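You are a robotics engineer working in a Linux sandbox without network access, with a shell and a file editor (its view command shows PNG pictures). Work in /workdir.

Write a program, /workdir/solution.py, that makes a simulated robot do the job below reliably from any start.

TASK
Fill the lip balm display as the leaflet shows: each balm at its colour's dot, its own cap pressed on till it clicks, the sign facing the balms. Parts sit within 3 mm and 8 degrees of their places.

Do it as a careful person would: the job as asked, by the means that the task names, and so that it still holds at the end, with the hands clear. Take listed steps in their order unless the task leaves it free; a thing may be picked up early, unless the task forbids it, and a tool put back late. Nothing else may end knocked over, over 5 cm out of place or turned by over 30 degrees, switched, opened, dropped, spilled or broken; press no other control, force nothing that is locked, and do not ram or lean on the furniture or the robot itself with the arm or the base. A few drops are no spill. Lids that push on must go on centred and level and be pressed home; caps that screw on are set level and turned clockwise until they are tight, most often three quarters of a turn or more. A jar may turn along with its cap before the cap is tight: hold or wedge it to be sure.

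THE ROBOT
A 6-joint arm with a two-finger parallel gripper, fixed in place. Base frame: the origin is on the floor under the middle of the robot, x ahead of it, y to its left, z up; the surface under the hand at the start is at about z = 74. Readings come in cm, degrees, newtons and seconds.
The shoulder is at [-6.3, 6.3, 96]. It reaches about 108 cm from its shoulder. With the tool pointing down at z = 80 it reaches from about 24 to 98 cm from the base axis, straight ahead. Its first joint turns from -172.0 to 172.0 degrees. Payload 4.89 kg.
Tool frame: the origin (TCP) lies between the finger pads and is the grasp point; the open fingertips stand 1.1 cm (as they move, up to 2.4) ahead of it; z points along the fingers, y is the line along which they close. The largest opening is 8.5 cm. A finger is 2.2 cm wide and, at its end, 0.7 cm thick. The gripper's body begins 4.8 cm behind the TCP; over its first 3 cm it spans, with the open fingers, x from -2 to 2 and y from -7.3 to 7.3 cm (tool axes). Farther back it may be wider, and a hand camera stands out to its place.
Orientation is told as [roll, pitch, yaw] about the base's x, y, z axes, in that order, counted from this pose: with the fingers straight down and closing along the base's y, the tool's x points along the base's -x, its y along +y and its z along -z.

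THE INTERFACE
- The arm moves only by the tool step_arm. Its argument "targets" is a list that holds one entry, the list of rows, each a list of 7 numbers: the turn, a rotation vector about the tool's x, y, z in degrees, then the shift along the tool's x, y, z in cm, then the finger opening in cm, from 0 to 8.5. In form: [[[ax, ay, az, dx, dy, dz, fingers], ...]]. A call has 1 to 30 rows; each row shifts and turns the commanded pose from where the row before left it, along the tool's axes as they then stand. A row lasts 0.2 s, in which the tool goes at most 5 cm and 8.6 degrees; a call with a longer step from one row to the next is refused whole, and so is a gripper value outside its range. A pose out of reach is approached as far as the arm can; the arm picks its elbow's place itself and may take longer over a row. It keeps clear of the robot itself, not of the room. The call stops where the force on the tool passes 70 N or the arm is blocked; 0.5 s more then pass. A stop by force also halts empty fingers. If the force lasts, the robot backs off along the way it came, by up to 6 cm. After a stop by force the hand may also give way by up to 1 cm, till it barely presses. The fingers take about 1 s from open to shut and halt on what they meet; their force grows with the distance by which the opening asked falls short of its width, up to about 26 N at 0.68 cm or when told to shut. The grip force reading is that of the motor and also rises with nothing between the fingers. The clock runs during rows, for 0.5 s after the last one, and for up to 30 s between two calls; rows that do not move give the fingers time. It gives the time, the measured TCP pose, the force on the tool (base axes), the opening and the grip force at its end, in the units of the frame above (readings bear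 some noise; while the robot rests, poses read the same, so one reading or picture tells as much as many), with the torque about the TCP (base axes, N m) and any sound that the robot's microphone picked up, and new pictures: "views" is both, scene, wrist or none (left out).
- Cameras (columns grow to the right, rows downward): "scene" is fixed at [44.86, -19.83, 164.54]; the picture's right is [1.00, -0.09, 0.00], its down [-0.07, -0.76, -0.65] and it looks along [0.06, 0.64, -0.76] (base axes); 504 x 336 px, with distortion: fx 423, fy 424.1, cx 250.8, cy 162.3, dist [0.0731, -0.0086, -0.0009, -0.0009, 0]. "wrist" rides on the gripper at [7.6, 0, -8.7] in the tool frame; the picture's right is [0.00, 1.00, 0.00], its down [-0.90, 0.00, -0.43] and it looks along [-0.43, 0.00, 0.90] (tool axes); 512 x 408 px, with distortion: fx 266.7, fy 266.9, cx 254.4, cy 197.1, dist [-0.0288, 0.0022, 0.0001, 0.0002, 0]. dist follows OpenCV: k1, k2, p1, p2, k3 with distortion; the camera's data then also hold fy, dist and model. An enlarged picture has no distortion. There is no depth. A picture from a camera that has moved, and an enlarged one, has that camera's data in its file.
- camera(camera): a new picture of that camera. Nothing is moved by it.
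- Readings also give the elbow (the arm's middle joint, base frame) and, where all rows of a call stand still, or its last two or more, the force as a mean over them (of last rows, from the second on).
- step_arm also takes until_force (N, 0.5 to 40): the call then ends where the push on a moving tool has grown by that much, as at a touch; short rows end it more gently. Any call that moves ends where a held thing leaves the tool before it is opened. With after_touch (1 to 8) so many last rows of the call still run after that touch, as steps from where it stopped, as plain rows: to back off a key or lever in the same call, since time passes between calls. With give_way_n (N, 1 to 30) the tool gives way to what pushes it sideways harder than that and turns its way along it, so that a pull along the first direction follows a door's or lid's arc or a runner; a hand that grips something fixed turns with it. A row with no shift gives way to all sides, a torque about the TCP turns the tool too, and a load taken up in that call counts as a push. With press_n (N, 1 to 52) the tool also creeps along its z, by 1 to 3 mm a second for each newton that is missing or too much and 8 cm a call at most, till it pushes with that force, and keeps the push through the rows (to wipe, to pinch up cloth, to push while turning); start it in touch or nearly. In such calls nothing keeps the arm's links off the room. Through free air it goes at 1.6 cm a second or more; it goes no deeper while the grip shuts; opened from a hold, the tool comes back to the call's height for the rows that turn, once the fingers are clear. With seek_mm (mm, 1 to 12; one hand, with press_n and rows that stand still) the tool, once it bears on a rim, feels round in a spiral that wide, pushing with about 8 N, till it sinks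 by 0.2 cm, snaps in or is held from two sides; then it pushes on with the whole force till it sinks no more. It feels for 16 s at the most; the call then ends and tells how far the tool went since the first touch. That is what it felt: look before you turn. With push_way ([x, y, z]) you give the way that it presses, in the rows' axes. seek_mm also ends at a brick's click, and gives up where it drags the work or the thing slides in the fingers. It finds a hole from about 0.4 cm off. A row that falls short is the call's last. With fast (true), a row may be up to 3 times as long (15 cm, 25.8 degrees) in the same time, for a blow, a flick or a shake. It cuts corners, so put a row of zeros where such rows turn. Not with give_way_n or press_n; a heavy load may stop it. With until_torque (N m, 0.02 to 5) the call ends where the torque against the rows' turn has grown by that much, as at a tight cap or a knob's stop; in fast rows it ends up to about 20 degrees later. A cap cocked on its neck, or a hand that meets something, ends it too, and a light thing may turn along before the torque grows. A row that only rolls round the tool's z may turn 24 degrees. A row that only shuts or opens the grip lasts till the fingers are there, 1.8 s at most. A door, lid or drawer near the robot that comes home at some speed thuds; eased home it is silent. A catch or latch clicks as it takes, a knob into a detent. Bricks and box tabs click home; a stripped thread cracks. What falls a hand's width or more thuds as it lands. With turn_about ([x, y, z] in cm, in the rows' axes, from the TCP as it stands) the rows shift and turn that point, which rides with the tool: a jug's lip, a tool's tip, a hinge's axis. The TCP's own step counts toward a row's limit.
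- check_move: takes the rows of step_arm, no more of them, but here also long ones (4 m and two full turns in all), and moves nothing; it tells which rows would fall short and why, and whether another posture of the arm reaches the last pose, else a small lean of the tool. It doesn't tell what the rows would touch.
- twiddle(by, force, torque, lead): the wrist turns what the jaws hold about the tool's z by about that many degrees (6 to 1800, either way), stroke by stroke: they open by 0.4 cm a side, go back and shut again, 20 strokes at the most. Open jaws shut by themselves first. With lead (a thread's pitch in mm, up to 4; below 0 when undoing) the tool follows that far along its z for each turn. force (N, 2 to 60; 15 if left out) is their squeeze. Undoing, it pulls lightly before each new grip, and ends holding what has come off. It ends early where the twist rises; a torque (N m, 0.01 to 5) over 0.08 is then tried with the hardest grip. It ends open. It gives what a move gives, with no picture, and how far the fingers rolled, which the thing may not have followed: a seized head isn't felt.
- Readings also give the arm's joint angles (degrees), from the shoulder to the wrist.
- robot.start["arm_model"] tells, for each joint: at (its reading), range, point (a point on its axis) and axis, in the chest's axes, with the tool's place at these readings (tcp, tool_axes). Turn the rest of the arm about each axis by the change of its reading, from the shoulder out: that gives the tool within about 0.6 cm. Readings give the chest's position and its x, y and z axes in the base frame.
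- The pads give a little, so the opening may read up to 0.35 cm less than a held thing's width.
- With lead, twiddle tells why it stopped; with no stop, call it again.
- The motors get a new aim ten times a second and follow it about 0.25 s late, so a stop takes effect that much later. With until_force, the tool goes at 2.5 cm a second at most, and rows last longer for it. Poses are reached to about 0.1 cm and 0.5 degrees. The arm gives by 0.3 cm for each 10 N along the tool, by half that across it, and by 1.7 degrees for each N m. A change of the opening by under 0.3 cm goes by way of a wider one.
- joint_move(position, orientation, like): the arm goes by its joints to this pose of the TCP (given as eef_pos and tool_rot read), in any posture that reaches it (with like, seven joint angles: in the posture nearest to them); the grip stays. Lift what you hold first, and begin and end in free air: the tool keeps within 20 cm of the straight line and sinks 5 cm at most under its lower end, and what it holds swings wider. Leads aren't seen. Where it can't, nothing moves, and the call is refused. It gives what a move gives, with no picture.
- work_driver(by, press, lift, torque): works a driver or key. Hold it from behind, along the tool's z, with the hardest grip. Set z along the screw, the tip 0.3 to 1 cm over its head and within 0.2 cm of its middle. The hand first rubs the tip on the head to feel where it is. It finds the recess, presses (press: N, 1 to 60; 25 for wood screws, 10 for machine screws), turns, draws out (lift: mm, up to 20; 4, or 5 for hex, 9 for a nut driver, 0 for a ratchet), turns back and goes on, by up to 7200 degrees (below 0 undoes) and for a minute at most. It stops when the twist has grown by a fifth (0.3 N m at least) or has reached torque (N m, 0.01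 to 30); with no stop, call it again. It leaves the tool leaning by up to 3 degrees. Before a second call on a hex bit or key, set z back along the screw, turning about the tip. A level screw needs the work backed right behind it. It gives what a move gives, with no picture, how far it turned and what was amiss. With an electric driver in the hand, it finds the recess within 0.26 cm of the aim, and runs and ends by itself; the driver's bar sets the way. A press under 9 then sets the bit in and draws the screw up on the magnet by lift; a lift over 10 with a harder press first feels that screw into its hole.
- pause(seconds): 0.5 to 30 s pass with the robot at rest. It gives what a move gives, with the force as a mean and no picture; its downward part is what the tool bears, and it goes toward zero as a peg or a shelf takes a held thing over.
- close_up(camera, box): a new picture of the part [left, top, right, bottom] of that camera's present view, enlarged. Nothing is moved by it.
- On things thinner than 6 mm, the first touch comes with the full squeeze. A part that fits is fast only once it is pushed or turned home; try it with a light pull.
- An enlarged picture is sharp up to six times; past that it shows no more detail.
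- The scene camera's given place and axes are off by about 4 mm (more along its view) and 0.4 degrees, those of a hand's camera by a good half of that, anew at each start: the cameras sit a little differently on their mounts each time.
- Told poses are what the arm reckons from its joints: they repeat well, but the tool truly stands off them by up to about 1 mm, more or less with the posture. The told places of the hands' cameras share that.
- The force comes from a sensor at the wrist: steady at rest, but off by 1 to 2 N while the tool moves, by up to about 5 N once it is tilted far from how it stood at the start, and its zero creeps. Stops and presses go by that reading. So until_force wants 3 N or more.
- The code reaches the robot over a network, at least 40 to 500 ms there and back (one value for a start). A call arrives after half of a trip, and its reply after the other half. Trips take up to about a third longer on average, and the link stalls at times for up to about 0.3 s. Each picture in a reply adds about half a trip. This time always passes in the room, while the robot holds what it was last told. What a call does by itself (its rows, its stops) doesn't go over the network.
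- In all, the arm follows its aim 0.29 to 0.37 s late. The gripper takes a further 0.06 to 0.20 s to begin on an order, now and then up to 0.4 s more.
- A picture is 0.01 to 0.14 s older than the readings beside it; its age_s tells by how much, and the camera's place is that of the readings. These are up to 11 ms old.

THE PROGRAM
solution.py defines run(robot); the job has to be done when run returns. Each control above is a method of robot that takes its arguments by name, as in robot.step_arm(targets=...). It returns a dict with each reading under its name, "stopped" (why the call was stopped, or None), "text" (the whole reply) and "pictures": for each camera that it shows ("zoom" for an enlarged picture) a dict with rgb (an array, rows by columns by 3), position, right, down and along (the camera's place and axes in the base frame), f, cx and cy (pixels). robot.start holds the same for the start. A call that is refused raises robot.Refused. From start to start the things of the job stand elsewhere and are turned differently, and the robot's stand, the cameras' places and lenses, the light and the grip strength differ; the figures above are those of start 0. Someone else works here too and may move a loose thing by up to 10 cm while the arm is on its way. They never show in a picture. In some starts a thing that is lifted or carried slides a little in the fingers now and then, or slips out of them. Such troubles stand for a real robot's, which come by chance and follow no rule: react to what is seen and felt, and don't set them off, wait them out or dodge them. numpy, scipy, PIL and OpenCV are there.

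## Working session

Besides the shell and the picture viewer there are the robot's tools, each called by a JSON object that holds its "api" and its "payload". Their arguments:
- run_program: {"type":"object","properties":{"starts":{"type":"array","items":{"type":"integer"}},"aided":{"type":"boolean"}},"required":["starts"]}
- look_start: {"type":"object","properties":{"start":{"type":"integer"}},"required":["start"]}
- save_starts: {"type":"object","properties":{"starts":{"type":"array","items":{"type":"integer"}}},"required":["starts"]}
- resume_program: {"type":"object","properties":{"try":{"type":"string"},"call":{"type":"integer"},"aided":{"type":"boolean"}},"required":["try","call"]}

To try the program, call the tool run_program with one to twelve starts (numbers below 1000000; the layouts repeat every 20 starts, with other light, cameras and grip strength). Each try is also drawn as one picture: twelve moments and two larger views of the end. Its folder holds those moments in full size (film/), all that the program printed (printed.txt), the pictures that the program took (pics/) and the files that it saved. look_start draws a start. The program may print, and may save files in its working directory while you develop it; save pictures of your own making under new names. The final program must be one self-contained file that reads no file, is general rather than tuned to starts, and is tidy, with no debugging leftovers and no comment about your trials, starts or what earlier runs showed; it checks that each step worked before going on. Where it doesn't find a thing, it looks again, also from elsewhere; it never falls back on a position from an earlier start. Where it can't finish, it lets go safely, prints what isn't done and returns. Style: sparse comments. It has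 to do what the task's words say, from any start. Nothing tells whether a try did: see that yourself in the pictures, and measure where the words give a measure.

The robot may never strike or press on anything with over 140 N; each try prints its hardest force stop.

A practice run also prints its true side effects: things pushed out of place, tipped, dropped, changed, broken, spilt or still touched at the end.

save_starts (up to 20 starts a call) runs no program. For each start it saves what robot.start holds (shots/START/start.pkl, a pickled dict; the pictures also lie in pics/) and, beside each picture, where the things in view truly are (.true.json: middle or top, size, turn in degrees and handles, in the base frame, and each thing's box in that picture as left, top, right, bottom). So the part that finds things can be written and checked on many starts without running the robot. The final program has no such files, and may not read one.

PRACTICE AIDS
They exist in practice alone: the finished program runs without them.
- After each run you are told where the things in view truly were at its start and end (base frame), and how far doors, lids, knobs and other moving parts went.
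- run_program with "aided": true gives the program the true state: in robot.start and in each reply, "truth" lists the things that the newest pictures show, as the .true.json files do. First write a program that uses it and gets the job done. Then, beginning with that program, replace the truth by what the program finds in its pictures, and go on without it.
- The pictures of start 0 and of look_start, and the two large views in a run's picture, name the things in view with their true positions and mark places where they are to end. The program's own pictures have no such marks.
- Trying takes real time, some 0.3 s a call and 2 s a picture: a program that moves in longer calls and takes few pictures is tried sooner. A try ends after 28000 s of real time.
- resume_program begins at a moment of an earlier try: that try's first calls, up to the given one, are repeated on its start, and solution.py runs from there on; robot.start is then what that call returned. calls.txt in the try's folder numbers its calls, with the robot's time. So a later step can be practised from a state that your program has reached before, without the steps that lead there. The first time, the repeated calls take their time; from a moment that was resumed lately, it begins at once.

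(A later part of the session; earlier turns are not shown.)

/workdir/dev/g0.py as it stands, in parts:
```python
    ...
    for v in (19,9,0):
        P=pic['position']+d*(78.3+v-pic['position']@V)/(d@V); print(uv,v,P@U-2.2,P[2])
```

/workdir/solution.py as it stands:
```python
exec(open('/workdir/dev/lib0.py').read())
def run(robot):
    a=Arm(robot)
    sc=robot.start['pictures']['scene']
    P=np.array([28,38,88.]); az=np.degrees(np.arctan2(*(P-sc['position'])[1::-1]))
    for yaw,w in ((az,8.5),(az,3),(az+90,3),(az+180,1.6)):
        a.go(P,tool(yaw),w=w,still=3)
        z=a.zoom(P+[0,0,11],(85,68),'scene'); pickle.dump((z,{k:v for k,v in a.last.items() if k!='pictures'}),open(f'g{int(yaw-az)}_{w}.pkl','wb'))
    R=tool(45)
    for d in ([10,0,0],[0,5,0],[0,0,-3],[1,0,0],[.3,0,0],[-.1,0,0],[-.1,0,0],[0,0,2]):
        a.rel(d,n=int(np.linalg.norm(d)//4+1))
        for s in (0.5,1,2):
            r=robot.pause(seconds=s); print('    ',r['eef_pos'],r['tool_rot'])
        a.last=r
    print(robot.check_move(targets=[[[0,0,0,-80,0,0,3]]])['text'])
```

View /workdir/pics/a.png

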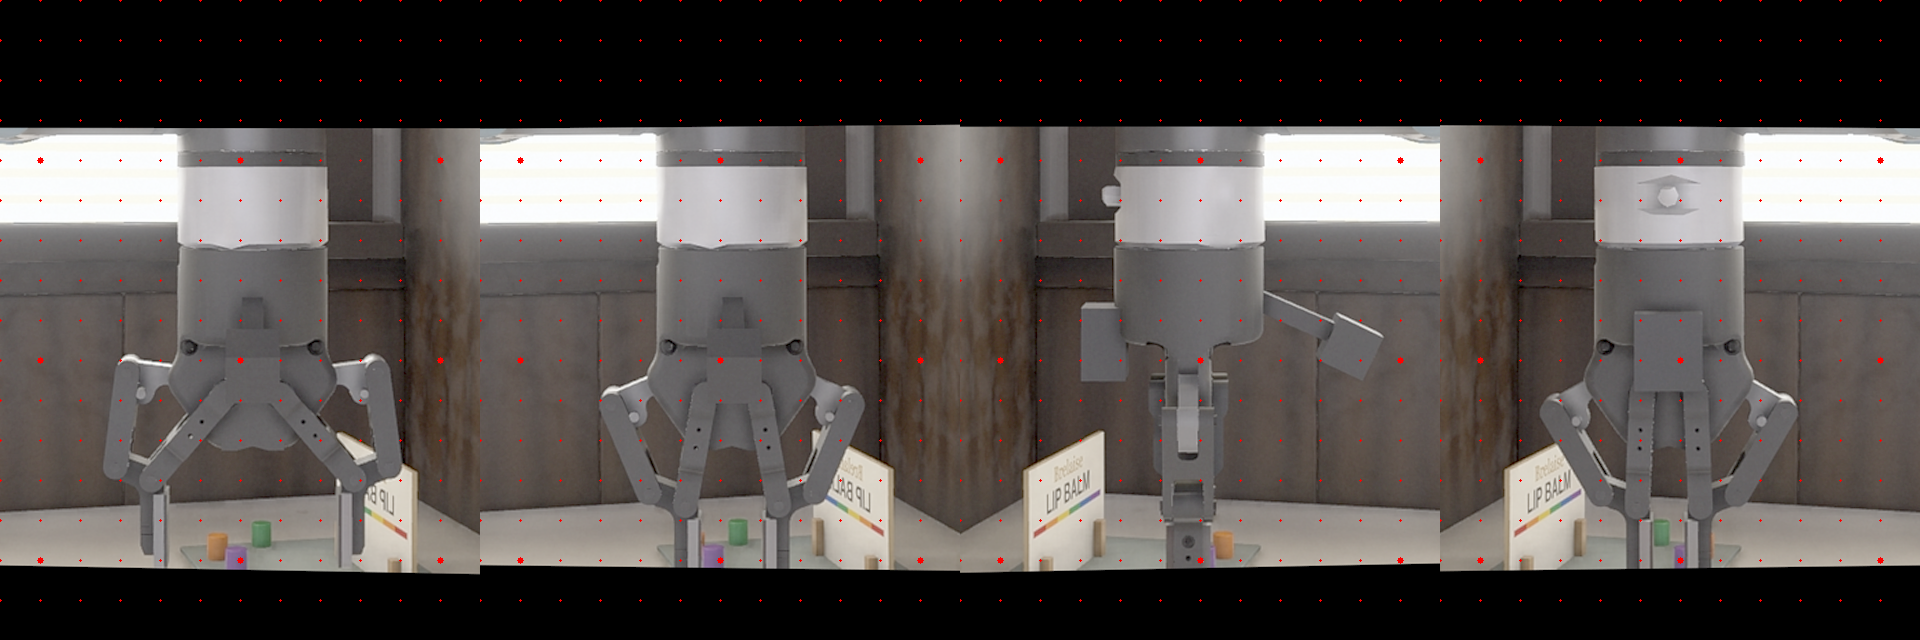

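```bash
cd /workdir && cat > dev/col0.py <<'EOF'
import numpy as np,cv2,json,pickle
from collections import defaultdict
S=defaultdict(list)
for i in range(20):
    s=pickle.load(open(f'shots/{i}/start.pkl','rb'))
    for c in ('wrist','scene'):
        rgb=s['pictures'][c]['rgb']; hsv=cv2.cvtColor(rgb.astype(np.float32)/255,cv2.COLOR_RGB2HSV)
        for t in json.load(open(f'shots/{i}/pics/000_{c}.true.json'))['things']:
            if 'balm' in t['name'] and t['name'].split()[0]!='lip':
                l,tp,r,b=t['box']
                if l<0 or tp<0 or r>=rgb.shape[1] or b>=rgb.shape[0]: continue
                p=hsv[tp:b+1,l:r+1].reshape(-1,3); ch=p[:,1]*np.minimum(p[:,2],.3)
                k=np.argsort(-ch)[:max(4,len(p)//7)]; m=np.median(p[k],0)
                h=(p[k,0]+30)%360-30; m[0]=np.median(h)
                S[t['name'].split()[0],c].append(m)
for k,v in sorted(S.items()):
    v=np.array(v); print(k,len(v),'H',np.percentile(v[:,0],[0,5,50,95,100]).round(0),'S',np.percentile(v[:,1],[0,5,50,100]).round(2),'V',np.percentile(v[:,2],[0,5,50,100]).round(2))
ims=[cv2.resize(cv2.imread(f'shots/{i}/pics/000_wrist.png'),(384,306),interpolation=cv2.INTER_AREA) for i in range(20)]
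cv2.imwrite('pics/a.png',np.vstack([np.hstack(ims[i:i+5]) for i in range(0,20,5)]))
EOF
python3 dev/col0.py
```

```text
Traceback (most recent call last):
  File "/workdir/dev/col0.py", line 10, in <module>
    l,tp,r,b=t['box']
             ~^^^^^^^
KeyError: 'box'
```

View /workdir/pics/a.png

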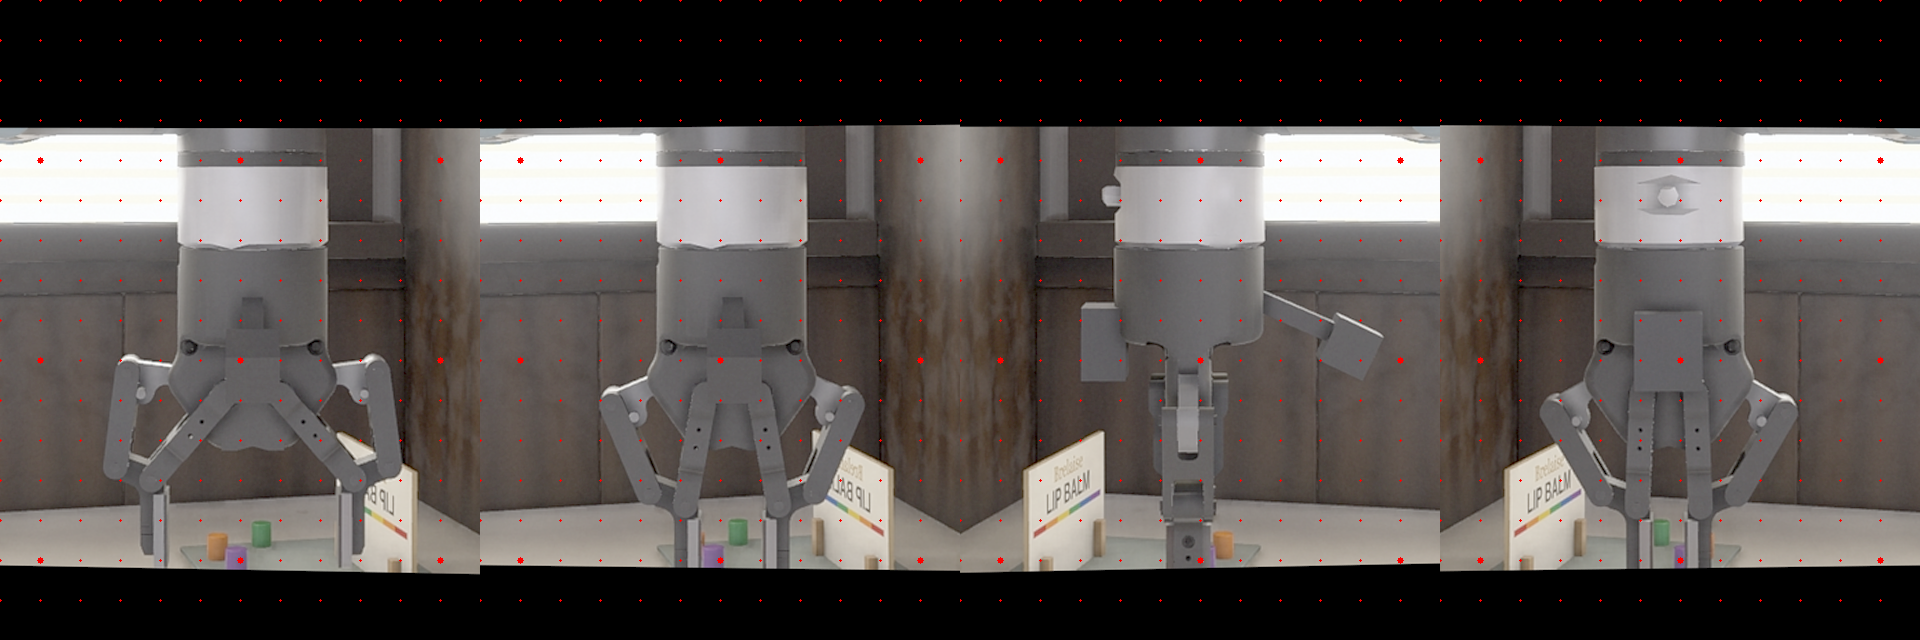

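```bash
cd /workdir && sed -i "s/if 'balm' in t\['name'\] and/if 'box' in t and 'balm' in t['name'] and/" dev/col0.py && python3 dev/col0.py
```

```text
('blue', 'scene') 40 H [ 39. 217. 220. 223. 224.] S [0.37 0.41 0.56 0.71] V [0.29 0.29 0.39 0.69]
('blue', 'wrist') 26 H [ 28.  79. 218. 223. 223.] S [0.17 0.3  0.55 0.67] V [0.3  0.31 0.45 0.57]
('green', 'scene') 40 H [ 93. 102. 113. 126. 131.] S [0.38 0.4  0.48 0.59] V [0.19 0.21 0.33 0.58]
('green', 'wrist') 23 H [ 40.  48. 112. 120. 123.] S [0.35 0.35 0.48 0.57] V [0.22 0.27 0.37 0.77]
('orange', 'scene') 40 H [22. 23. 25. 27. 28.] S [0.72 0.75 0.83 0.9 ] V [0.32 0.36 0.6  0.88]
('orange', 'wrist') 21 H [21. 23. 25. 27. 27.] S [0.66 0.69 0.82 0.89] V [0.4  0.4  0.6  0.85]
('purple', 'scene') 40 H [ 26. 261. 287. 301. 306.] S [0.32 0.38 0.47 0.69] V [0.21 0.25 0.35 0.69]
('purple', 'wrist') 23 H [ 42. 276. 289. 300. 303.] S [0.35 0.36 0.46 0.51] V [0.29 0.3  0.4  0.71]
('red', 'scene') 40 H [2. 3. 5. 7. 8.] S [0.66 0.69 0.79 0.87] V [0.32 0.33 0.45 0.77]
('red', 'wrist') 23 H [2. 3. 5. 7. 8.] S [0.57 0.69 0.79 0.85] V [0.34 0.36 0.48 0.62]
('yellow', 'scene') 40 H [40. 42. 45. 47. 48.] S [0.73 0.76 0.81 0.88] V [0.32 0.35 0.56 0.88]
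('yellow', 'wrist') 29 H [40. 41. 45. 47. 48.] S [0.53 0.73 0.82 0.88] V [0.35 0.4  0.58 0.84]
```

```bash
cd /workdir && cat > dev/p1_geometry.py <<'EOF'
"""Fills the lip balm display: balms into the block, caps onto the balms, then the sign."""
from collections import namedtuple
from functools import lru_cache
from itertools import combinations, product

import cv2
import numpy as np
from scipy.optimize import least_squares
from scipy.spatial.transform import Rotation

# Lengths are in cm, angles in degrees, forces in N.
COLOURS = ('red', 'orange', 'yellow', 'green', 'blue', 'purple')
# Middle hue, half width in hue, least saturation.
PAINTS = {'red': (2, 12, .52), 'orange': (25, 10, .64), 'yellow': (46, 10, .58),
          'green': (122, 34, .32), 'blue': (220, 20, .34), 'purple': (288, 34, .27)}
# Round parts as (from, to, radius, is it coloured), from the foot up.
PROFILES = {'balm': ((0, .8, .75, False), (.8, 1.8, .75, True), (1.8, 5., .8, True), (5., 6.4, .66, False)),
            'cap': ((.03, 1.97, .85, True),)}
LENGTH = {'balm': 6.4, 'cap': 2.}
RADIUS = {'balm': .8, 'cap': .85}
NECK_FOOT = 5.
# The block's frame lies in the middle of its top, with x from the red dot to the purple one.
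HOLE_X = dict(zip(COLOURS, (-10., -6., -2., 2., 6., 10.)))
HOLE_Y, HOLE_RADIUS, DOT_Y, DOT_RADIUS = -.8, .875, -2.9, .55
SLOT_Y, SLOT_HALF, SOCKET_DEPTH, BLOCK_HEIGHT = 2.8, (9.06, .26), 1.8, 3.
MAT_HALF, MAT_HEIGHT = (40., 9.), .6
DESK_X, DESK_Y = (-60., 60.), (-35.5, 19.)
SIGN_HALF = np.array([9., .2, 5.])
TABLE_GUESS = 74.

X, Y, Z = np.eye(3)
TOOL_DOWN = np.diag([-1., 1., -1.])
Solid = namedtuple('Solid', 'pose half is_round paint')


class Trouble(Exception):
    """A step did not work; it may be tried again."""


# ---------------------------------------------------------------- geometry

def norm(v):
    return np.linalg.norm(v, axis=-1)


def unit(v):
    v = np.asarray(v, float)
    return v / np.maximum(norm(v), 1e-12)[..., None]


def wrap(degrees):
    return (degrees + 180) % 360 - 180


def heading(v):
    return np.degrees(np.arctan2(v[1], v[0]))


def angle(a, b):
    return np.degrees(np.arccos(np.clip(unit(a) @ unit(b), -1, 1)))


def turn(axis, degrees):
    return cv2.Rodrigues(unit(axis) * np.radians(degrees))[0]


def pose(origin=(0, 0, 0), axes=None):
    T = np.eye(4)
    T[:3, 3] = origin
    if axes is not None:
        T[:3, :3] = axes
    return T


def inverse(T):
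    return pose(-T[:3, :3].T @ T[:3, 3], T[:3, :3].T)


def apply(T, points):
    return np.asarray(points, float) @ T[:3, :3].T + T[:3, 3]


def shifted(T, by):
    return pose(T[:3, 3] + by, T[:3, :3])


def twist(values):
    return pose(values[:3], cv2.Rodrigues(np.asarray(values[3:], float))[0])


def along(origin, axis):
    """A frame with this z and a level y."""
    z = unit(axis)
    y = unit(np.cross(Z, z)) if abs(z[2]) < .99999 else Y
    return pose(origin, np.column_stack([np.cross(y, z), y, z]))


def tool_axes(yaw, tilt=0., roll=0.):
    """Fingers down, swung by tilt toward the heading yaw; the camera is then on the upper side for tilt < 0."""
    return turn(Z, yaw) @ turn(Y, -tilt) @ turn(X, roll) @ TOOL_DOWN


def tool_angles(T):
    roll, pitch, yaw = Rotation.from_matrix(T[:3, :3] @ TOOL_DOWN).as_euler('xyz', degrees=True)
    return np.array([yaw, -pitch, roll])


def box(xs, ys, zs, paint=None):
    ends = np.array([xs, ys, zs], float)
    return Solid(pose(ends.mean(1)), abs(ends[:, 1] - ends[:, 0]) / 2, False, paint)


def cylinder(x, y, low, high, radius, paint=None):
    return Solid(pose((x, y, (low + high) / 2)), np.array([radius, radius, (high - low) / 2]), True, paint)


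def placed(T, solids):
    return [s._replace(pose=T @ s.pose) for s in solids]


def distance(solid, points):
    q = abs((points - solid.pose[:3, 3]) @ solid.pose[:3, :3])
    if solid.is_round:
        q = np.stack([np.hypot(q[..., 0], q[..., 1]), q[..., 2]], -1) - solid.half[1:]
    else:
        q = q - solid.half
    return norm(np.maximum(q, 0)) + np.minimum(q.max(-1), 0)


def ray_depth(solid, origin, rays):
    o = (origin - solid.pose[:3, 3]) @ solid.pose[:3, :3]
    d = rays @ solid.pose[:3, :3] + 1e-12
    a, b = (-solid.half - o) / d, (solid.half - o) / d
    near, far = np.minimum(a, b).max(-1), np.maximum(a, b).min(-1)
    if solid.is_round:
        dd, od = (d[..., :2] ** 2).sum(-1), d[..., :2] @ o[:2]
        square = od ** 2 - dd * (o[:2] @ o[:2] - solid.half[0] ** 2)
        root = np.sqrt(np.maximum(square, 0))
        near = np.maximum(near, (-od - root) / dd)
        far = np.where(square > 0, np.minimum(far, (-od + root) / dd), -np.inf)
    return np.where((near <= far) & (near > 0), near, np.inf)


def first_hit(solids, origin, rays):
    """For each ray, the index of the first solid met (-1 for none) and its distance."""
    if not solids:
        return np.full(rays.shape[:-1], -1), np.full(rays.shape[:-1], np.inf)
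    depths = np.array([ray_depth(s, origin, rays) for s in solids])
    nearest = depths.min(0)
    return np.where(np.isfinite(nearest), depths.argmin(0), -1), nearest


# ---------------------------------------------------------------- shapes

def part_solids(kind, colour):
    if kind == 'sign':
        return [Solid(pose((0, 0, SIGN_HALF[2])), SIGN_HALF, False, 'print')]
    return [cylinder(0, 0, low, high, r, colour if painted else None) for low, high, r, painted in PROFILES[kind]]


def block_marks():
    skin = (-.002, .002)
    dots = [cylinder(x, DOT_Y, *skin, DOT_RADIUS, colour) for colour, x in HOLE_X.items()]
    holes = [cylinder(x, HOLE_Y, *skin, HOLE_RADIUS, 'dark') for x in HOLE_X.values()]
    dx, dy = SLOT_HALF
    return dots + holes + [box((-dx, dx), (SLOT_Y - dy, SLOT_Y + dy), skin, 'dark')]


BLOCK_BODY = box((-12.5, 12.5), (-4, 4), (-BLOCK_HEIGHT, 0))
# The fixed things, in the mat's frame: x along the desk, y toward the wall, z from the desk's top.
DESK = box((-150, 150), (DESK_Y[0], 60), (-6, 0))
MAT = box((-MAT_HALF[0], MAT_HALF[0]), (-MAT_HALF[1], MAT_HALF[1]), (-1, MAT_HEIGHT))
RACKS = [box((-39, -15.8), ys, (0, 2.2)) for ys in ((-4.2, -.8), (1.6, 5.))]
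HOLDERS = [box((x - .6, x + .6), (2.8, 5.2), (0, 3.6)) for x in (20.2, 32.8)]
SIGN_HOME = pose((26.5, 4., MAT_HEIGHT))
LEAFLET = placed(pose((0, 9.6, 0), turn(X, -14)), [box((-27, 24), (0, 6), (0, 31.5), 'print')])
WALLS = [box((-150, 150), (DESK_Y[1], 60), (-80, 150)), box((59, 150), (-80, 60), (-80, 150)),
         box((54, 150), (-80, 60), (16, 26)), box((10, 150), (-3, 60), (46, 70))]


def tip_ahead(width):
    return -3.3 + np.sqrt(5.7 ** 2 - max(width / 2 - .55, 0) ** 2)


def hand_solids(width):
    half, tip = width / 2, tip_ahead(width)
    solids = [box((-1.9, 1.9), (-4.2, 4.2), (-10, -4.8))]
    for side in (-1, 1):
        for x, ys, zs in ((1.1, (half, half + .72), (tip - 3.75, tip)),
                          (.8, (half + .7, half + 1.35), (tip - 4.2, tip - .55)),
                          (1.6, (half, half + 3.1), (tip - 6, tip - 3.75)),
                          (1.9, (.4, min(half + 4.3, 7.3)), (-5.6, tip - 5.2)),
                          (1.9, (.4, max(half + 3.1, 6.6)), (-9.6, -5.5))):
            solids.append(box((-x, x), side * np.array(ys), zs))
    return solids


def ball_grid(xs, ys, zs, radius):
    return np.array([(x, y, z, radius) for x, y, z in product(xs, ys, zs)])


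@lru_cache(None)
def hand_balls(width):
    """Balls (x, y, z, radius) that fill the hand; those away from the fingers include a margin."""
    half, tip = width / 2, tip_ahead(width)
    finger = [ball_grid((-1.1, -.55, 0, .55, 1.1), (half, half + .72), (tip,), 0),
              ball_grid((-.75, -.25, .25, .75), (half + .36,), tip - np.arange(.36, 3.8, .5), .37),
              ball_grid((-.42, .42), (half + 1,), tip - np.arange(.95, 4.2, .6), .42),
              ball_grid((-.7, .7), half + np.array([1, 1.7, 2.4]), (tip - 4.8,), 1.1)]
    knuckle, elbow = np.array([half + 2.3, tip - 4.9]), np.array([5.4 + .07 * width, -6.9 - .2 * width])
    for y, z in np.linspace(knuckle, elbow, 5)[1:]:
        finger.append(ball_grid((-.6, .6), (y, .6 * y, .25 * y), (z,), 1.6))
    finger = np.vstack(finger)
    return np.vstack([finger, finger * (1, -1, 1, 1),
                      ball_grid((0,), (0,), np.arange(-12.5, -24, -2.5), 4.6),
                      ball_grid((-1.9, 1.9), (-1.9, 1.9), (-10.5,), 1.8),
                      ball_grid((-4.2,), (-.8, .8), (-9.2, -11.3), 1.9),
                      [(8.1, 0, -10.1, 2.8), (5.3, 0, -11.6, 1.6)]])


def part_balls(kind):
    if kind == 'sign':
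        return ball_grid(np.linspace(-8.8, 8.8, 19), (0,), np.linspace(.2, 9.8, 9), .25)
    r = RADIUS[kind]
    return ball_grid((0,), (0,), np.linspace(r, LENGTH[kind] - r, 7), r)


def moved_balls(T, balls):
    return np.column_stack([apply(T, balls[:, :3]), balls[:, 3]])


def clearance(balls, solids):
    middle = balls[:, :3].mean(0)
    spread = (norm(balls[:, :3] - middle) + balls[:, 3]).max()
    gap = 9.
    for s in solids:
        if norm(s.pose[:3, 3] - middle) - norm(s.half) - spread < gap:
            gap = min(gap, (distance(s, balls[:, :3]) - balls[:, 3]).min())
    return gap
EOF
cat > dev/p2_vision.py <<'EOF'


# ---------------------------------------------------------------- pictures

Blob = namedtuple('Blob', 'colour middle outline area cut')
Fit = namedtuple('Fit', 'pose share count error')
BEARINGS = np.array([(np.cos(a), np.sin(a)) for a in np.arange(24) * np.pi / 12])


class View:
    """A picture, its camera, and the solids that stood in the way."""

    def __init__(self, picture, mount_error=None, blockers=()):
        self.rgb = picture.get('rgb')
        self.told = pose(picture['position'], np.column_stack([picture[k] for k in ('right', 'down', 'along')]))
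        self.pose = self.told if mount_error is None else self.told @ mount_error
        self.focal = np.array([picture['f'], picture.get('fy', picture['f'])])
        self.centre = np.array([picture['cx'], picture['cy']])
        self.dist = np.array(picture.get('dist', np.zeros(5)), float)
        self.size = np.array(self.rgb.shape[1::-1])
        self.blockers = list(blockers)
        self.maps = {}

    @property
    def eye(self):
        return self.pose[:3, 3]

    def distortion(self, xy):
        k1, k2, p1, p2, _ = self.dist
        x, y = xy[..., 0], xy[..., 1]
        rr = np.minimum(x * x + y * y, 3)
        radial = k1 * rr + k2 * rr * rr
        return np.stack([x * radial + 2 * p1 * x * y + p2 * (rr + 2 * x * x),
                         y * radial + p1 * (rr + 2 * y * y) + 2 * p2 * x * y], -1)

    def project(self, points):
        q = (np.asarray(points, float) - self.eye) @ self.pose[:3, :3]
        xy = q[..., :2] / np.maximum(q[..., 2:], 1e-3)
        return self.centre + self.focal * (xy + self.distortion(xy) if self.dist.any() else xy)

    def rays(self, pixels):
        xy = seen = (np.asarray(pixels, float) - self.centre) / self.focal
        for _ in range(4 if self.dist.any() else 0):
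            xy = seen - self.distortion(xy)
        return unit(np.concatenate([xy, np.ones_like(xy[..., :1])], -1) @ self.pose[:3, :3].T)

    def at_height(self, pixel, z):
        ray = self.rays(pixel)
        return self.eye + ray * (z - self.eye[2]) / min(ray[2], -1e-3)

    def scale(self, point):
        """Pixels for each cm at this point."""
        return self.focal[0] / max((point - self.eye) @ self.pose[:3, 2], 1.)

    def inside(self, pixels, border=0.):
        return ((pixels >= border) & (pixels <= self.size - 1 - border)).all(-1)

    def shows(self, points, solids=(), border=4.):
        offsets = np.asarray(points, float) - self.eye
        _, depth = first_hit(self.blockers + list(solids), self.eye, unit(offsets))
        return self.inside(self.project(points), border) & (depth > norm(offsets) - .05)

    def map(self, name):
        """The smoothed picture ('rgb'), its darkness, its greenness, or how well it matches a paint."""
        if name not in self.maps:
            if name == 'rgb':
                made = cv2.GaussianBlur(self.rgb.astype(np.float32) / 255, (0, 0), .7)
            elif name == 'hsv':
                made = cv2.cvtColor(self.map('rgb'), cv2.COLOR_RGB2HSV)
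            elif name == 'dark':
                made = -np.log(self.map('rgb').mean(-1) + .02)
            elif name == 'greenness':
                made = np.log((self.map('rgb')[..., 1] + .05) / (self.map('rgb')[..., 0] + .05))
            else:
                hue, width, least = PAINTS[name]
                h, s, v = cv2.split(self.map('hsv'))
                made = (np.clip((width - abs(wrap(h - hue))) / 6 + .5, 0, 1) * np.clip((s - least) / .2 + .5, 0, 1)
                        * np.clip((s * v - .03) / .04, 0, 1))
            self.maps[name] = made.astype(np.float32)
        return self.maps[name]

    def sample(self, name, pixels):
        pixels = np.asarray(pixels, np.float32)
        grid = pixels.reshape(len(pixels), -1, 2)
        values = cv2.remap(self.map(name), grid, None, cv2.INTER_LINEAR, borderMode=cv2.BORDER_REPLICATE)
        return values.reshape(pixels.shape[:-1] + values.shape[2:])

    def blobs(self, colour, scale):
        """Patches of a paint; pieces that lettering splits are joined."""
        mask = (self.map(colour) > .5).astype(np.uint8)
        speck, join = 1 + 2 * int(.04 * scale), 3 + 2 * int(.12 * scale)
        mask = cv2.morphologyEx(mask, cv2.MORPH_OPEN, np.ones((speck, speck), np.uint8))
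        mask = cv2.morphologyEx(mask, cv2.MORPH_CLOSE, cv2.getStructuringElement(cv2.MORPH_ELLIPSE, (join, join)))
        found = []
        for outline in cv2.findContours(mask, cv2.RETR_EXTERNAL, cv2.CHAIN_APPROX_NONE)[0]:
            hull = cv2.convexHull(outline)
            moments = cv2.moments(hull)
            if moments['m00'] < max(5, .1 * scale ** 2):
                continue
            hull = hull[:, 0].astype(float)
            middle = np.array([moments['m10'], moments['m01']]) / moments['m00']
            around = middle + (hull - middle) + 3 * unit(hull - middle)
            hidden = first_hit(self.blockers, self.eye, self.rays(around))[0] >= 0
            cut = hidden.any() or not self.inside(around).all()
            found.append(Blob(colour, middle, (hull @ BEARINGS.T).max(0) + .5, moments['m00'], cut))
        return found


# ---------------------------------------------------------------- fitting shapes to edges

def edge_points(solid, eye):
    """Points on the rims and flanks of a solid, and the edges' directions there."""
    a, b, c = solid.half
    points, ways = [], []
    if solid.is_round:
        t = np.arange(32) * np.pi / 16
        for z in (-c, c) if c > .01 else (c,):
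            points.append(np.column_stack([a * np.cos(t), a * np.sin(t), np.full(32, z)]))
            ways.append(np.column_stack([-np.sin(t), np.cos(t), np.zeros(32)]))
        e = apply(inverse(solid.pose), eye)
        if c > .01 and norm(e[:2]) > a:
            n = int(12 * c) + 2
            for side in (-1, 1):
                t = np.arctan2(e[1], e[0]) + side * np.arccos(a / norm(e[:2]))
                points.append(np.column_stack([np.full(n, a * np.cos(t)), np.full(n, a * np.sin(t)),
                                               np.linspace(.08 - c, c - .08, n)]))
                ways.append(np.tile(Z, (n, 1)))
    else:
        for k in range(3):
            n = int(np.clip(5 * solid.half[k], 4, 30)) if solid.half[k] > .01 else 0
            for i, j in product((-1, 1), (-1, 1) if c > .01 or k == 1 else (1,)):
                line = np.column_stack([np.linspace(-1, 1, n + 2)[1:-1], np.full(n, i), np.full(n, j)])
                points.append(np.roll(line, k, 1) * solid.half)
                ways.append(np.tile(np.eye(3)[k], (n, 1)))
    return apply(solid.pose, np.vstack(points)), np.vstack(ways) @ solid.pose[:3, :3].T


def visible_edges(view, solids, others):
    """Yields, for each paint, the points where it ends in the picture, with their outward normals."""
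    others = view.blockers + list(others)
    paints = np.array([s.paint or '' for s in solids] + [''])
    for paint in sorted(set(paints) - {''}):
        made = [edge_points(s, view.eye) for s in solids if s.paint == paint or not s.paint]
        points, ways = np.vstack([m[0] for m in made]), np.vstack([m[1] for m in made])
        pixels = view.project(points)
        keep = view.inside(pixels, 6)
        points, pixels, ways = points[keep], pixels[keep], ways[keep]
        if not len(points):
            continue
        normals = unit(view.project(points + .01 * ways) - pixels)[:, ::-1] * (1, -1)
        scale = view.scale(points.mean(0))
        steps = np.array([-.1, -.006, .006, .1])[:, None, None] * scale * normals
        rays = view.rays(pixels + steps)
        met = paints[first_hit(solids, view.eye, rays)[0]] == paint
        clear = (first_hit(others, view.eye, rays[[0, 3]])[1] > norm(points - view.eye) + .1).all(0)
        keep = clear & (met[1] != met[2]) & (met[0] == met[1]) & (met[2] == met[3])
        if keep.any():
            yield paint, points[keep], (normals * np.where(met[1], 1, -1)[:, None])[keep]


def edge_offsets(view, paint, points, normals, reach):
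    """How far along each normal (pixels) the picture's edge lies, and whether there is one."""
    scale = view.scale(points.mean(0))
    span, gap = int(max(3, reach * scale)), int(np.clip(.05 * scale, 2, 4))
    steps = np.arange(-span - gap, span + gap + 1.)
    lines = view.project(points)[:, None] + steps[:, None] * normals[:, None]
    slope = norm(np.gradient(view.sample('rgb', lines), axis=1))[:, gap:-gap]
    if paint == 'print':
        drop = np.clip(slope / .03, 0, 1)
    else:
        match = view.sample(paint, lines)
        drop = np.clip(match[:, :-2 * gap] - match[:, 2 * gap:], 0, 1)
    steps = steps[gap:-gap]
    strength = np.sqrt(slope) * np.minimum(drop, .6) * np.exp(-.7 * (steps / span) ** 2)
    peaks = (slope[:, 1:-1] >= slope[:, :-2]) & (slope[:, 1:-1] >= slope[:, 2:])
    best = 1 + (strength[:, 1:-1] * peaks).argmax(1)
    rows = np.arange(len(points))
    before, top, after = (slope[rows, best + k] for k in (-1, 0, 1))
    fine = np.clip(.5 * (before - after) / np.minimum(before - 2 * top + after, -1e-9), -.5, .5)
    return steps[best] + fine, peaks[rows, best - 1] & (drop[rows, best] > .2) & (top > .008)


def fit_edges(views, solids, start, spread, others=(), reaches=(.4, .25, .15, .1, .1), prior=None):
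    """Moves the solids from start until their edges meet the pictures' edges.

    spread is how far the pose may be from the prior: three shifts and three turns in its own frame.
    """
    prior = start if prior is None else prior
    stiffness = np.diag(1 / np.r_[spread[:3], np.radians(spread[3:])] ** 2)
    T, misses, total = start, np.zeros(0), 0
    for reach in reaches:
        rows, misses, total = [], [], 0
        for view in views:
            for paint, points, normals in visible_edges(view, placed(T, solids), others):
                offsets, good = edge_offsets(view, paint, points, normals, reach)
                total += len(points)
                points, normals, offsets = points[good], normals[good], offsets[good]
                if not len(points):
                    continue
                own, pixels = apply(inverse(T), points), view.project(points)
                scale = view.scale(points.mean(0))
                slopes = [((view.project(apply(T @ twist(1e-4 * k), own)) - pixels) * normals).sum(1)
                          for k in np.eye(6)]
                noise = max(.02, .6 / scale)
                rows.append(np.column_stack(slopes) / (1e-4 * scale * noise))
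                misses.append(offsets / (scale * noise))
        if not rows:
            return Fit(T, 0., total, 9.)
        rows, misses = np.vstack(rows), np.concatenate(misses)
        drift = inverse(prior) @ T
        drift = np.r_[drift[:3, 3], cv2.Rodrigues(drift[:3, :3])[0].ravel()]
        step = np.zeros(6)
        for width in np.geomspace(max(1.2, 20 * reach), max(1.2, 6 * reach), 6):
            weights = .25 / (1 + ((misses - rows @ step) / width) ** 2) ** 2
            step = np.linalg.solve(rows.T * weights @ rows + stiffness, rows.T * weights @ misses - stiffness @ drift)
        T, misses = T @ twist(step), misses - rows @ step
    return Fit(T, (abs(misses) < 1.6).sum() / total, total, np.minimum(abs(misses), 3).mean())


def fit_mat(views, centre, yaw, search, yaw_search):
    """The place (x, y, yaw) of the rectangle that is greener than what surrounds it, and how clearly so."""
    cell, half = .25, 55 + search
    axis = np.arange(-half, half, cell)
    ground = np.stack(np.broadcast_arrays(centre[0] + axis[:, None], centre[1] + axis, centre[2]), -1)
    a, b = MAT_HALF
    edge = np.array([(x, s * b, 0, s) for x in np.linspace(3 - a, a - 3, 26) for s in (-1, 1)]
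                    + [(s * a, y, s, 0) for y in np.linspace(2 - b, b - 2, 9) for s in (-1, 1)])
    plans = []
    for view in views:
        green = view.sample('greenness', view.project(ground))
        plans.append(np.where(view.shows(ground), green, np.nan))
    best, step, yaw_step, score = np.array([0., 0., yaw]), min(2., search / 3), min(4., yaw_search / 3), 0.
    while step > .05:
        shifts = np.arange(-search, search + 1e-6, step)
        shifts = best[:2] + np.stack(np.meshgrid(shifts, shifts), -1).reshape(-1, 1, 2)
        tries = []
        for a in best[2] + np.arange(-yaw_search, yaw_search + 1e-6, yaw_step):
            spin, gap = turn(Z, a)[:2, :2].T, max(.5, 1.3 * step)
            inner, outer = (np.clip(np.rint((shifts + (edge[:, :2] + s * gap * edge[:, 2:]) @ spin + half) / cell),
                                    0, len(axis) - 1).astype(int) for s in (-1, 1))
            rises = [p[inner[..., 0], inner[..., 1]] - p[outer[..., 0], outer[..., 1]] for p in plans]
            scores = sum(np.nansum(np.clip(r, -.08, .08) * (abs(r) < .22), 1) for r in rises) / len(edge)
            tries.append((scores.max(), *shifts[scores.argmax(), 0], a))
        score, *best = max(tries)
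        best = np.array(best)
        search, yaw_search, step, yaw_step = 1.5 * step, 1.5 * yaw_step, step / 2, yaw_step / 2
    return centre[:2] + best[:2], best[2], score
EOF
cat > dev/p3_arm.py <<'EOF'


# ---------------------------------------------------------------- the arm

class Kinematics:
    """The elbow-up, wrist-down posture of the arm, with sizes from the robot's own model."""

    def __init__(self, start):
        model = start['arm_model']
        points = np.array(model['point']) + start['chest position']
        side = unit(model['axis'][1])
        flat = lambda v: v - side * (v @ side)
        self.base, self.side_step = points[0], (points[6] - points[0]) @ side
        self.upper, self.fore = norm(flat(points[3] - points[1])), norm(flat(points[4] - points[3]))
        axis = unit(model['axis'][5])
        self.wrist_step = abs((points[6] - points[5]) @ axis)
        wrist = points[5] + axis * ((points[6] - points[5]) @ axis)
        self.hand = norm(np.array(model['tcp']) + start['chest position'] - wrist)

    def solve(self, T):
        """The last joint's angle and balls that fill the arm, or None out of reach."""
        wrist = T[:3, 3] - self.hand * T[:3, 2]
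        offset = wrist - self.base
        if norm(offset[:2]) < 27:
            return None
        swing = np.arctan2(offset[1], offset[0]) - np.arcsin(self.side_step / norm(offset[:2]))
        out, side = np.array([np.cos(swing), np.sin(swing), 0]), np.array([-np.sin(swing), np.cos(swing), 0])
        link = unit(np.cross(T[:3, 2], side))
        bend = wrist - self.wrist_step * link
        end = bend - (self.side_step - .7) * side
        reach = np.array([(end - self.base) @ out, end[2] - self.base[2]])
        span = norm(reach)
        if not 22 < span < self.upper + self.fore - 1. or abs(T[:3, 2] @ side) > .9:
            return None
        lift = np.arctan2(reach[1], reach[0]) + np.arccos(
            (self.upper ** 2 + span ** 2 - self.fore ** 2) / (2 * self.upper * span))
        elbow = self.base + self.upper * (np.cos(lift) * out + np.sin(lift) * Z)
        roll = np.degrees(np.arctan2(link @ T[:3, 1], -link @ T[:3, 0]))
        fold = wrap(np.degrees(np.arctan2(-(end - elbow)[2], (end - elbow) @ out) + np.arctan2(link[2], link @ out)))
        if abs(roll) > 168 or fold > 125:
            return None
        middles = np.vstack([wrist, bend, (bend + end) / 2, np.linspace(end, elbow, 6)])
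        return roll, np.column_stack([middles, np.full(len(middles), 7.)]), np.degrees(swing)


class Arm:
    """Moves the hand along straight lines and keeps track of the commanded pose."""

    def __init__(self, robot):
        self.robot, self.reading = robot, robot.start
        self.kinematics = Kinematics(robot.start)
        self.aim, self.opening = self.pose, 8.5
        self.sounds = []

    @property
    def pose(self):
        roll, pitch, yaw = self.reading['tool_rot']
        return pose(self.reading['eef_pos'], tool_axes(yaw, -pitch, roll))

    @property
    def width(self):
        return self.reading['width']

    @property
    def force(self):
        return np.array(self.reading.get('mean force', self.reading['force']))

    def angles(self, T):
        """Yaw, tilt and roll, with the yaw on the turn that the last joint can reach."""
        angles, solved = tool_angles(T), self.kinematics.solve(T)
        near = heading(T[:3, 3]) - 12 if solved is None else solved[2] - solved[0]
        angles[0] = near + wrap(angles[0] - near)
        return angles

    def between(self, start, goal, shares):
        first, last = self.angles(start), self.angles(goal)
        if np.allclose(start[:3, :3], goal[:3, :3], atol=1e-6):
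            last = first
        return [pose(start[:3, 3] + s * (goal[:3, 3] - start[:3, 3]), tool_axes(*(first + s * (last - first))))
                for s in shares]

    def steps_needed(self, start, goal, stride, swing):
        same = np.allclose(start[:3, :3], goal[:3, :3], atol=1e-6)
        turned = 0 if same else norm(self.angles(goal) - self.angles(start))
        return max(1, int(np.ceil(max(norm(goal[:3, 3] - start[:3, 3]) / stride, turned / swing))))

    def send(self, rows, **options):
        self.reading = self.robot.step_arm(targets=[[[float(v) for v in row] for row in rows]], **options)
        if self.reading.get('heard'):
            self.sounds.append(str(self.reading['heard']))
        if self.reading['stopped']:
            self.aim = self.pose
        return self.reading['stopped']

    def line(self, goal, stride=4., **options):
        """Goes straight to goal, gently at both ends; returns why it stopped short, or None."""
        count = self.steps_needed(self.aim, goal, stride, 1.8 * stride if stride > 1 else 3.)
        paces = np.ones(count) if count < 3 or stride < 1 else np.r_[.3, .7, np.ones(count - 1), .7, .3]
        poses = [self.aim] + self.between(self.aim, goal, np.cumsum(paces) / paces.sum())
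        for first in range(0, len(paces), 29):
            chain = poses[first:first + 30]
            steps = [inverse(a) @ b for a, b in zip(chain, chain[1:])]
            rows = [[*Rotation.from_matrix(s[:3, :3]).as_rotvec(degrees=True).round(5), *s[:3, 3], self.opening]
                    for s in steps]
            self.aim = chain[-1]
            stopped = self.send(rows + [[0, 0, 0, 0, 0, 0, self.opening]], **options)
            if stopped:
                return stopped
        return None

    def grip(self, opening):
        if opening != self.opening:
            self.opening = opening
            self.send([[0, 0, 0, 0, 0, 0, opening]])

    def rest(self):
        self.send([[0, 0, 0, 0, 0, 0, self.opening]] * 3)
        return self.force
EOF
cat > dev/t_kin.py <<'EOF'
for f in ('p1_geometry','p2_vision','p3_arm'): exec(open(f'/workdir/dev/{f}.py').read())
import pickle,json,time
s=pickle.load(open('shots/0/start.pkl','rb')); k=Kinematics(s); print(vars(k))
for p,rot,q in (([69.41,26.44,91.36],[0.1,-30.3,43.8],[4.7,-35.0]),([50.5,37.38,83.43],[0.3,-0.2,-44.8],[26.8,71.6]),([51.86,38.83,83.5],[0,25,45],[29.9,-13.7])):
    r=k.solve(pose(p,tool_axes(rot[2],-rot[1],rot[0]))); print(r[0],r[2],q,r[1][-1])
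for i in range(20):
    s=pickle.load(open(f'shots/{i}/start.pkl','rb')); v=View(s['pictures']['scene'])
    T={t['name']:t for t in json.load(open(f'shots/{i}/pics/000_scene.true.json'))['things']}
    M=np.array(T['header sign']['centre'][:2])-[21.55,-15.9]; t=time.time()
    c=v.at_height(v.centre,74.6); xy,yaw,sc=fit_mat([v],c,heading(c)-90,44,88)
    print(i,(xy-M).round(1),round(yaw,1),round(sc,3),round(time.time()-t,1))
EOF
python3 dev/t_kin.py
```

```text
{'base': array([ 6.  ,  0.  , 96.02]), 'side_step': np.float64(13.401990034823578), 'upper': np.float64(42.4995200348168), 'fore': np.float64(39.20230970554304), 'wrist_step': np.float64(10.010813219760589), 'hand': np.float64(24.19701390559868)}
-35.054253505894934 4.721814683277253 [4.7, -35.0] [ 23.80876169   1.47097325 134.58025736   7.        ]
71.53721168024664 26.73802279247706 [26.8, 71.6] [ 22.03557203   8.0783904  134.54024457   7.        ]
-13.693539382076601 29.95224382538445 [29.9, -13.7] [ 28.6525715   13.05330572 129.52643845   7.        ]
0 [-0.1  0.5] -45.3 0.045 1.8
1 [ 0.2 -0.1] -45.0 0.046 1.5
2 [0.  0.2] -45.4 0.044 1.8
3 [-0.3 -0.4] -44.3 0.049 1.3
4 [61.2 12.4] -10.0 0.014 1.6
5 [-0.4 -0.9] -45.4 0.047 1.2
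6 [-0.4  0.1] -45.5 0.066 1.6
7 [-1.8  1.1] -45.0 0.042 1.1
8 [-0.4  0.8] -45.5 0.043 1.5
9 [-1.8 -0.2] -45.7 0.042 1.0
10 [-0.6  0.8] -45.2 0.056 0.9
11 [-1.4  1.2] -46.1 0.051 0.9
12 [-0.2  0.7] -44.8 0.042 0.8
13 [-0.6 -0.6] -45.3 0.042 0.9
14 [-0.8 -1.2] -45.2 0.045 0.9
15 [-0.6 -0.8] -44.8 0.05 1.0
16 [0.1 0.7] -45.1 0.049 1.2
17 [-0.4 -0.9] -44.7 0.06 1.2
18 [ 0.2 -0.3] -44.7 0.053 0.8
19 [0.9 0.3] -44.8 0.048 0.7
```

```bash
cd /workdir && cat > dev/t_mat.py <<'EOF'
for f in ('p1_geometry','p2_vision','p3_arm'): exec(open(f'/workdir/dev/{f}.py').read())
import pickle,json,time
for i in (4,9,12):
    s=pickle.load(open(f'shots/{i}/start.pkl','rb')); v=View(s['pictures']['scene']); w=View(s['pictures']['wrist'],None,placed(pose(s['eef_pos'],TOOL_DOWN),hand_solids(8.5)))
    T={t['name']:t for t in json.load(open(f'shots/{i}/pics/000_scene.true.json'))['things']}
    M=np.array(T['header sign']['centre'][:2])-[21.55,-15.9]
    print(fit_mat([v],np.r_[M,74.6],-45,6,12),fit_mat([w],np.r_[M,74.6],-45,6,12),M)
    c=v.at_height(v.centre,74.6); print(fit_mat([v,w],c,heading(c)-90,44,88))
EOF
python3 dev/t_mat.py
```

```text
(array([51.975 , 40.1375]), np.float64(-43.875), np.float32(0.034143865)) (array([49.7875, 39.7625]), np.float64(-45.25), np.float32(0.04774882)) [49.85 39.7 ]
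(array([50.15583333, 39.1580314 ]), np.float64(-45.403712791382475), np.float32(0.05186632))
(array([55.2   , 39.3875]), np.float64(-45.625), np.float32(0.041384146)) (array([56.7625, 39.3875]), np.float64(-45.125), np.float32(0.049452346)) [56.95 39.7 ]
(array([56.42386903, 39.58224467]), np.float64(-44.95998516151488), np.float32(0.06681114))
(array([60.325, 44.075]), np.float64(-44.125), np.float32(0.042148326)) (array([60.8875, 43.45  ]), np.float64(-44.75), np.float32(0.035993226)) [60.45 43.2 ]
(array([60.63614803, 43.76320502]), np.float64(-44.660381904932606), np.float32(0.071982734))
```

```bash
cd /workdir && df -h . | tail -1 && cat > dev/p4_world.py <<'EOF'


# ---------------------------------------------------------------- the desk and moving about it

class Desk:
    """What is known of the desk: the mat's and the block's poses, and where each part is."""

    def __init__(self):
        self.mat = self.block = None
        self.loose = {}
        self.fitted = {}

    @property
    def height(self):
        return self.mat[2, 3]

    def on_mat(self, x, y, z=0.):
        return apply(self.mat, (x, y, z))

    def part_pose(self, part):
        return self.block @ self.fitted[part] if part in self.fitted else self.loose[part]

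    def supports(self):
        block = [] if self.block is None else placed(self.block, [BLOCK_BODY])
        return placed(self.mat, [DESK, MAT] + RACKS) + block

    def part_solids(self, skip=()):
        parts = [p for p in list(self.loose) + list(self.fitted) if p not in skip]
        return [s for p in parts for s in placed(self.part_pose(p), part_solids(*p))]

    def solids(self, skip=()):
        return self.supports() + placed(self.mat, HOLDERS + LEAFLET + WALLS) + self.part_solids(skip)

    def floor_under(self, point):
        top = np.array([point[0], point[1], self.height + 20])
        depth = first_hit(self.supports(), top, -Z[None])[1][0]
        return top[2] - depth if np.isfinite(depth) else self.height


class Hand:
    """Plans and makes moves that keep the hand, its load and the arm clear of the desk's things."""

    def __init__(self, robot, desk):
        self.robot, self.desk, self.arm = robot, desk, Arm(robot)
        self.mount_error = np.eye(4)
        wrist = robot.start['pictures']['wrist']
        self.lens = View(wrist)
        self.mount = inverse(self.arm.pose) @ self.lens.told
        self.load = None

    def span(self):
        return round(max(self.arm.width, self.arm.opening), 1)

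    def gap(self, T, solids, width=None, load=None):
        solved = self.arm.kinematics.solve(T)
        if solved is None:
            return -9.
        gap = min(clearance(moved_balls(T, hand_balls(width or self.span())), solids), clearance(solved[1], solids))
        if load and gap > 0:
            gap = min(gap, clearance(moved_balls(T @ load[1], part_balls(load[0][0])), solids))
        return gap

    def is_free(self, corners, solids, need, width=None, load=None):
        if any(self.gap(T, solids, width, load) < need for T in corners):
            return False
        for start, goal in zip(corners, corners[1:]):
            count = self.arm.steps_needed(start, goal, 1.5, 6.)
            shares = sorted(np.arange(1, count) / count, key=lambda s: round(s * count) % 4)
            if any(self.gap(T, solids, width, load) < need for T in self.arm.between(start, goal, shares)):
                return False
        return True

    def lowest(self, T):
        balls = moved_balls(T, hand_balls(self.span()))
        if self.load:
            balls = np.vstack([balls, moved_balls(T @ self.load[1], part_balls(self.load[0][0]))])
        return (balls[:, 2] - balls[:, 3]).min()

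    def route(self, goal):
        """Corners of a free way to goal: straight if that is short, else up, across and down."""
        start, solids = self.arm.aim, self.desk.solids()
        ends = [self.gap(T, solids, load=self.load) for T in (start, goal)]
        need = [min(1.5, gap - .1) for gap in ends]
        if ends[1] < 0:
            return None
        if (norm((goal - start)[:2, 3]) < 6 and self.arm.steps_needed(start, goal, 99, 45) < 2
                and self.is_free([start, goal], solids, min(need), load=self.load)):
            return [goal]
        hub = self.desk.mat[:3, 1] * 45
        for pull, rise in sorted(product((0, 4, 8, 14, 22), (0, 3, 6, 10, 16)), key=sum):
            ups = []
            for T in (start, goal):
                lift = max(0, self.desk.height + 10 + rise - self.lowest(T))
                inward = (hub - T[:3, 3]) * (1, 1, 0)
                ups.append(shifted(T, lift * Z + unit(inward) * min(pull, norm(inward))))
            if (self.is_free([start, ups[0]], solids, need[0], load=self.load)
                    and self.is_free([ups[1], goal], solids, need[1], load=self.load)
                    and self.is_free(ups, solids, 1.5, load=self.load)):
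                return ups + [goal]
        return None

    def travel(self, goal, route=None):
        route = route or self.route(goal)
        if route is None:
            raise Trouble('no free way for the hand')
        for corner in route:
            if not np.allclose(corner, self.arm.aim, atol=1e-4):
                stopped = self.arm.line(corner, 3. if self.load else 4.5)
                if stopped:
                    raise Trouble(stopped)

    def travel_to_first(self, goals):
        for goal in goals:
            route = self.route(goal)
            if route:
                self.travel(goal, route)
                return goal
        raise Trouble('no pose within reach')

    def view_poses(self, target, spot, choices, skip=()):
        """Those (yaw, tilt) choices that put target at spot in the tool's frame, with a free sight of it."""
        solids, screens = self.desk.solids(), self.desk.solids(skip)
        for yaw, tilt in choices:
            axes = tool_axes(yaw, tilt)
            T = pose(target - axes @ spot, axes)
            sight = target - (T @ self.mount)[:3, 3]
            depth = first_hit(screens, target - sight, unit(sight)[None])[1][0]
            if depth > norm(sight) - .7 and self.gap(T, solids, load=self.load) > 1:
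                yield T

    def snap(self, points=None, margin=1.):
        """A wrist picture, enlarged about these points if any are given."""
        if points is None:
            reply, name = self.robot.camera(camera='wrist'), 'wrist'
        else:
            self.lens.pose = self.arm.pose @ self.mount @ self.mount_error
            points = np.reshape(points, (-1, 3))
            pixels, size = self.lens.project(points), self.lens.size
            low, high = pixels.min(0), pixels.max(0)
            share = ((high - low + 2 * margin * self.lens.scale(points.mean(0))) / size).max()
            extent = np.clip(share, 1 / 6, 1) * size
            corner = np.clip((low + high - extent) / 2, 0, size - extent)
            frame = [int(v) for v in np.r_[corner, corner + extent]]
            reply, name = self.robot.close_up(camera='wrist', box=frame), 'zoom'
        return View(reply['pictures'][name], self.mount_error, placed(self.arm.pose, hand_solids(self.arm.width)))
EOF
cat > dev/rec.py <<'EOF'


import pickle as _pickle, time as _time
class _Rec:
    def __init__(s, robot):
        s.r, s.start, s.Refused, s.log = robot, robot.start, robot.Refused, []
        s.keep('start', {}, robot.start, 0)
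    def keep(s, name, kw, r, dt):
        r = dict(r); r['pictures'] = {c: {k: v for k, v in p.items() if k != 'rgb'} for c, p in (r.get('pictures') or {}).items()}
        s.log.append((name, kw, r, dt))
    def __getattr__(s, name):
        def call(**kw):
            t = _time.time(); r = getattr(s.r, name)(**kw); s.keep(name, kw, r, _time.time() - t); return r
        return call
_run = run
def run(robot):
    r = _Rec(robot); globals()['REC'] = r; t = _time.time()
    try: _run(r)
    finally:
        _pickle.dump((r.log, globals().get('EXTRA')), open('log.pkl', 'wb'))
        pics = [l[3] for l in r.log[1:] if l[2]['pictures']]
        print('WALL %.0f s, calls %d (%.0f s), pictures %d (%.0f s)' % (_time.time() - t, len(r.log), sum(l[3] for l in r.log), len(pics), sum(pics)))
EOF
cat > dev/collect.py <<'EOF'
EXTRA=[]
def run(robot):
    desk=Desk(); hand=Hand(robot,desk); arm=hand.arm
    TR={t['name']:t for t in robot.start['truth']}
    v=View(robot.start['pictures']['scene']); w=View(robot.start['pictures']['wrist'],None,placed(arm.pose,hand_solids(8.5)))
    c=v.at_height(v.centre,74.6); xy,yaw,sc=fit_mat([v,w],c,heading(c)-90,44,88)
    desk.mat=pose([*xy,74],turn(Z,yaw)); desk.loose['sign',None]=desk.mat@SIGN_HOME
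    b=TR['marble display block']; desk.block=pose(np.array(b['centre'])+1.5*Z,turn(Z,b['yaw']))
    def tag(*a): EXTRA.append((len(REC.log)-1,*a))
    for u in (-36,-12,12,36):
        t=desk.on_mat(u,-8)
        hand.travel_to_first(hand.view_poses(t,np.array([-2.9,0,25.7]),[(yaw+90,0),(heading(t),0),(heading(t),8),(heading(t),16),(heading(t),24)])); hand.snap(); tag('survey')
    t=desk.block[:3,3]+.01*Z; done=[]
    for y,tl in ((-90,0),(-30,0),(30,0),(90,0),(0,25),(0,-15)):
        try: hand.travel_to_first(hand.view_poses(t,np.array([2.,0,14]),[(yaw+90+y+d,tl) for d in (0,-10,10,-20,20)]))
        except Trouble as e: print('skip',y,tl,e); continue
        hand.snap(apply(desk.block,[(x,y,0) for x in (-11,11) for y in (-3.6,3.2)])); tag('block')
    arm.grip(3.0)
    n=0
    for name,t in TR.items():
        col=name.split()[0]
        if col not in COLOURS: continue
        kind='cap' if 'cap' in name else 'balm'; c=np.array(t['centre'])
        if t['tilt']<5:
            if (COLOURS.index(col)+int(xy[0])+(kind=='cap'))%2: continue
            ch=[[(heading(c)+d,tl) for tl in (0,10,20) for d in (0,-30,30,60,-60)]]
        else: ch=[[(t['yaw']+k+d,tl) for tl in (0,10,-10,20,-20) for d in (0,-20,20,-40,40)] for k in (0,90,180,270)]
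        for choices in ch:
            try: hand.travel_to_first(hand.view_poses(c,np.array([0,0,11.]),choices))
            except Trouble as e: print('skip',name,e); continue
            hand.snap(c,4.2 if kind=='balm' else 2.8); tag('part',kind,col)
    t=desk.on_mat(26.5,4,5.6)
    for d in (-30,30):
        try: hand.travel_to_first(hand.view_poses(t,np.array([0,0,14.]),[(yaw+90+d,tl) for tl in (15,25,5)],[('sign',None)])); hand.snap(t,11); tag('sign')
        except Trouble as e: print('skip sign',e)
EOF
cat dev/p[1-4]_*.py dev/collect.py dev/rec.py > solution.py
```

```text
/dev/vda        252G  1.4G   80G   2% /
```

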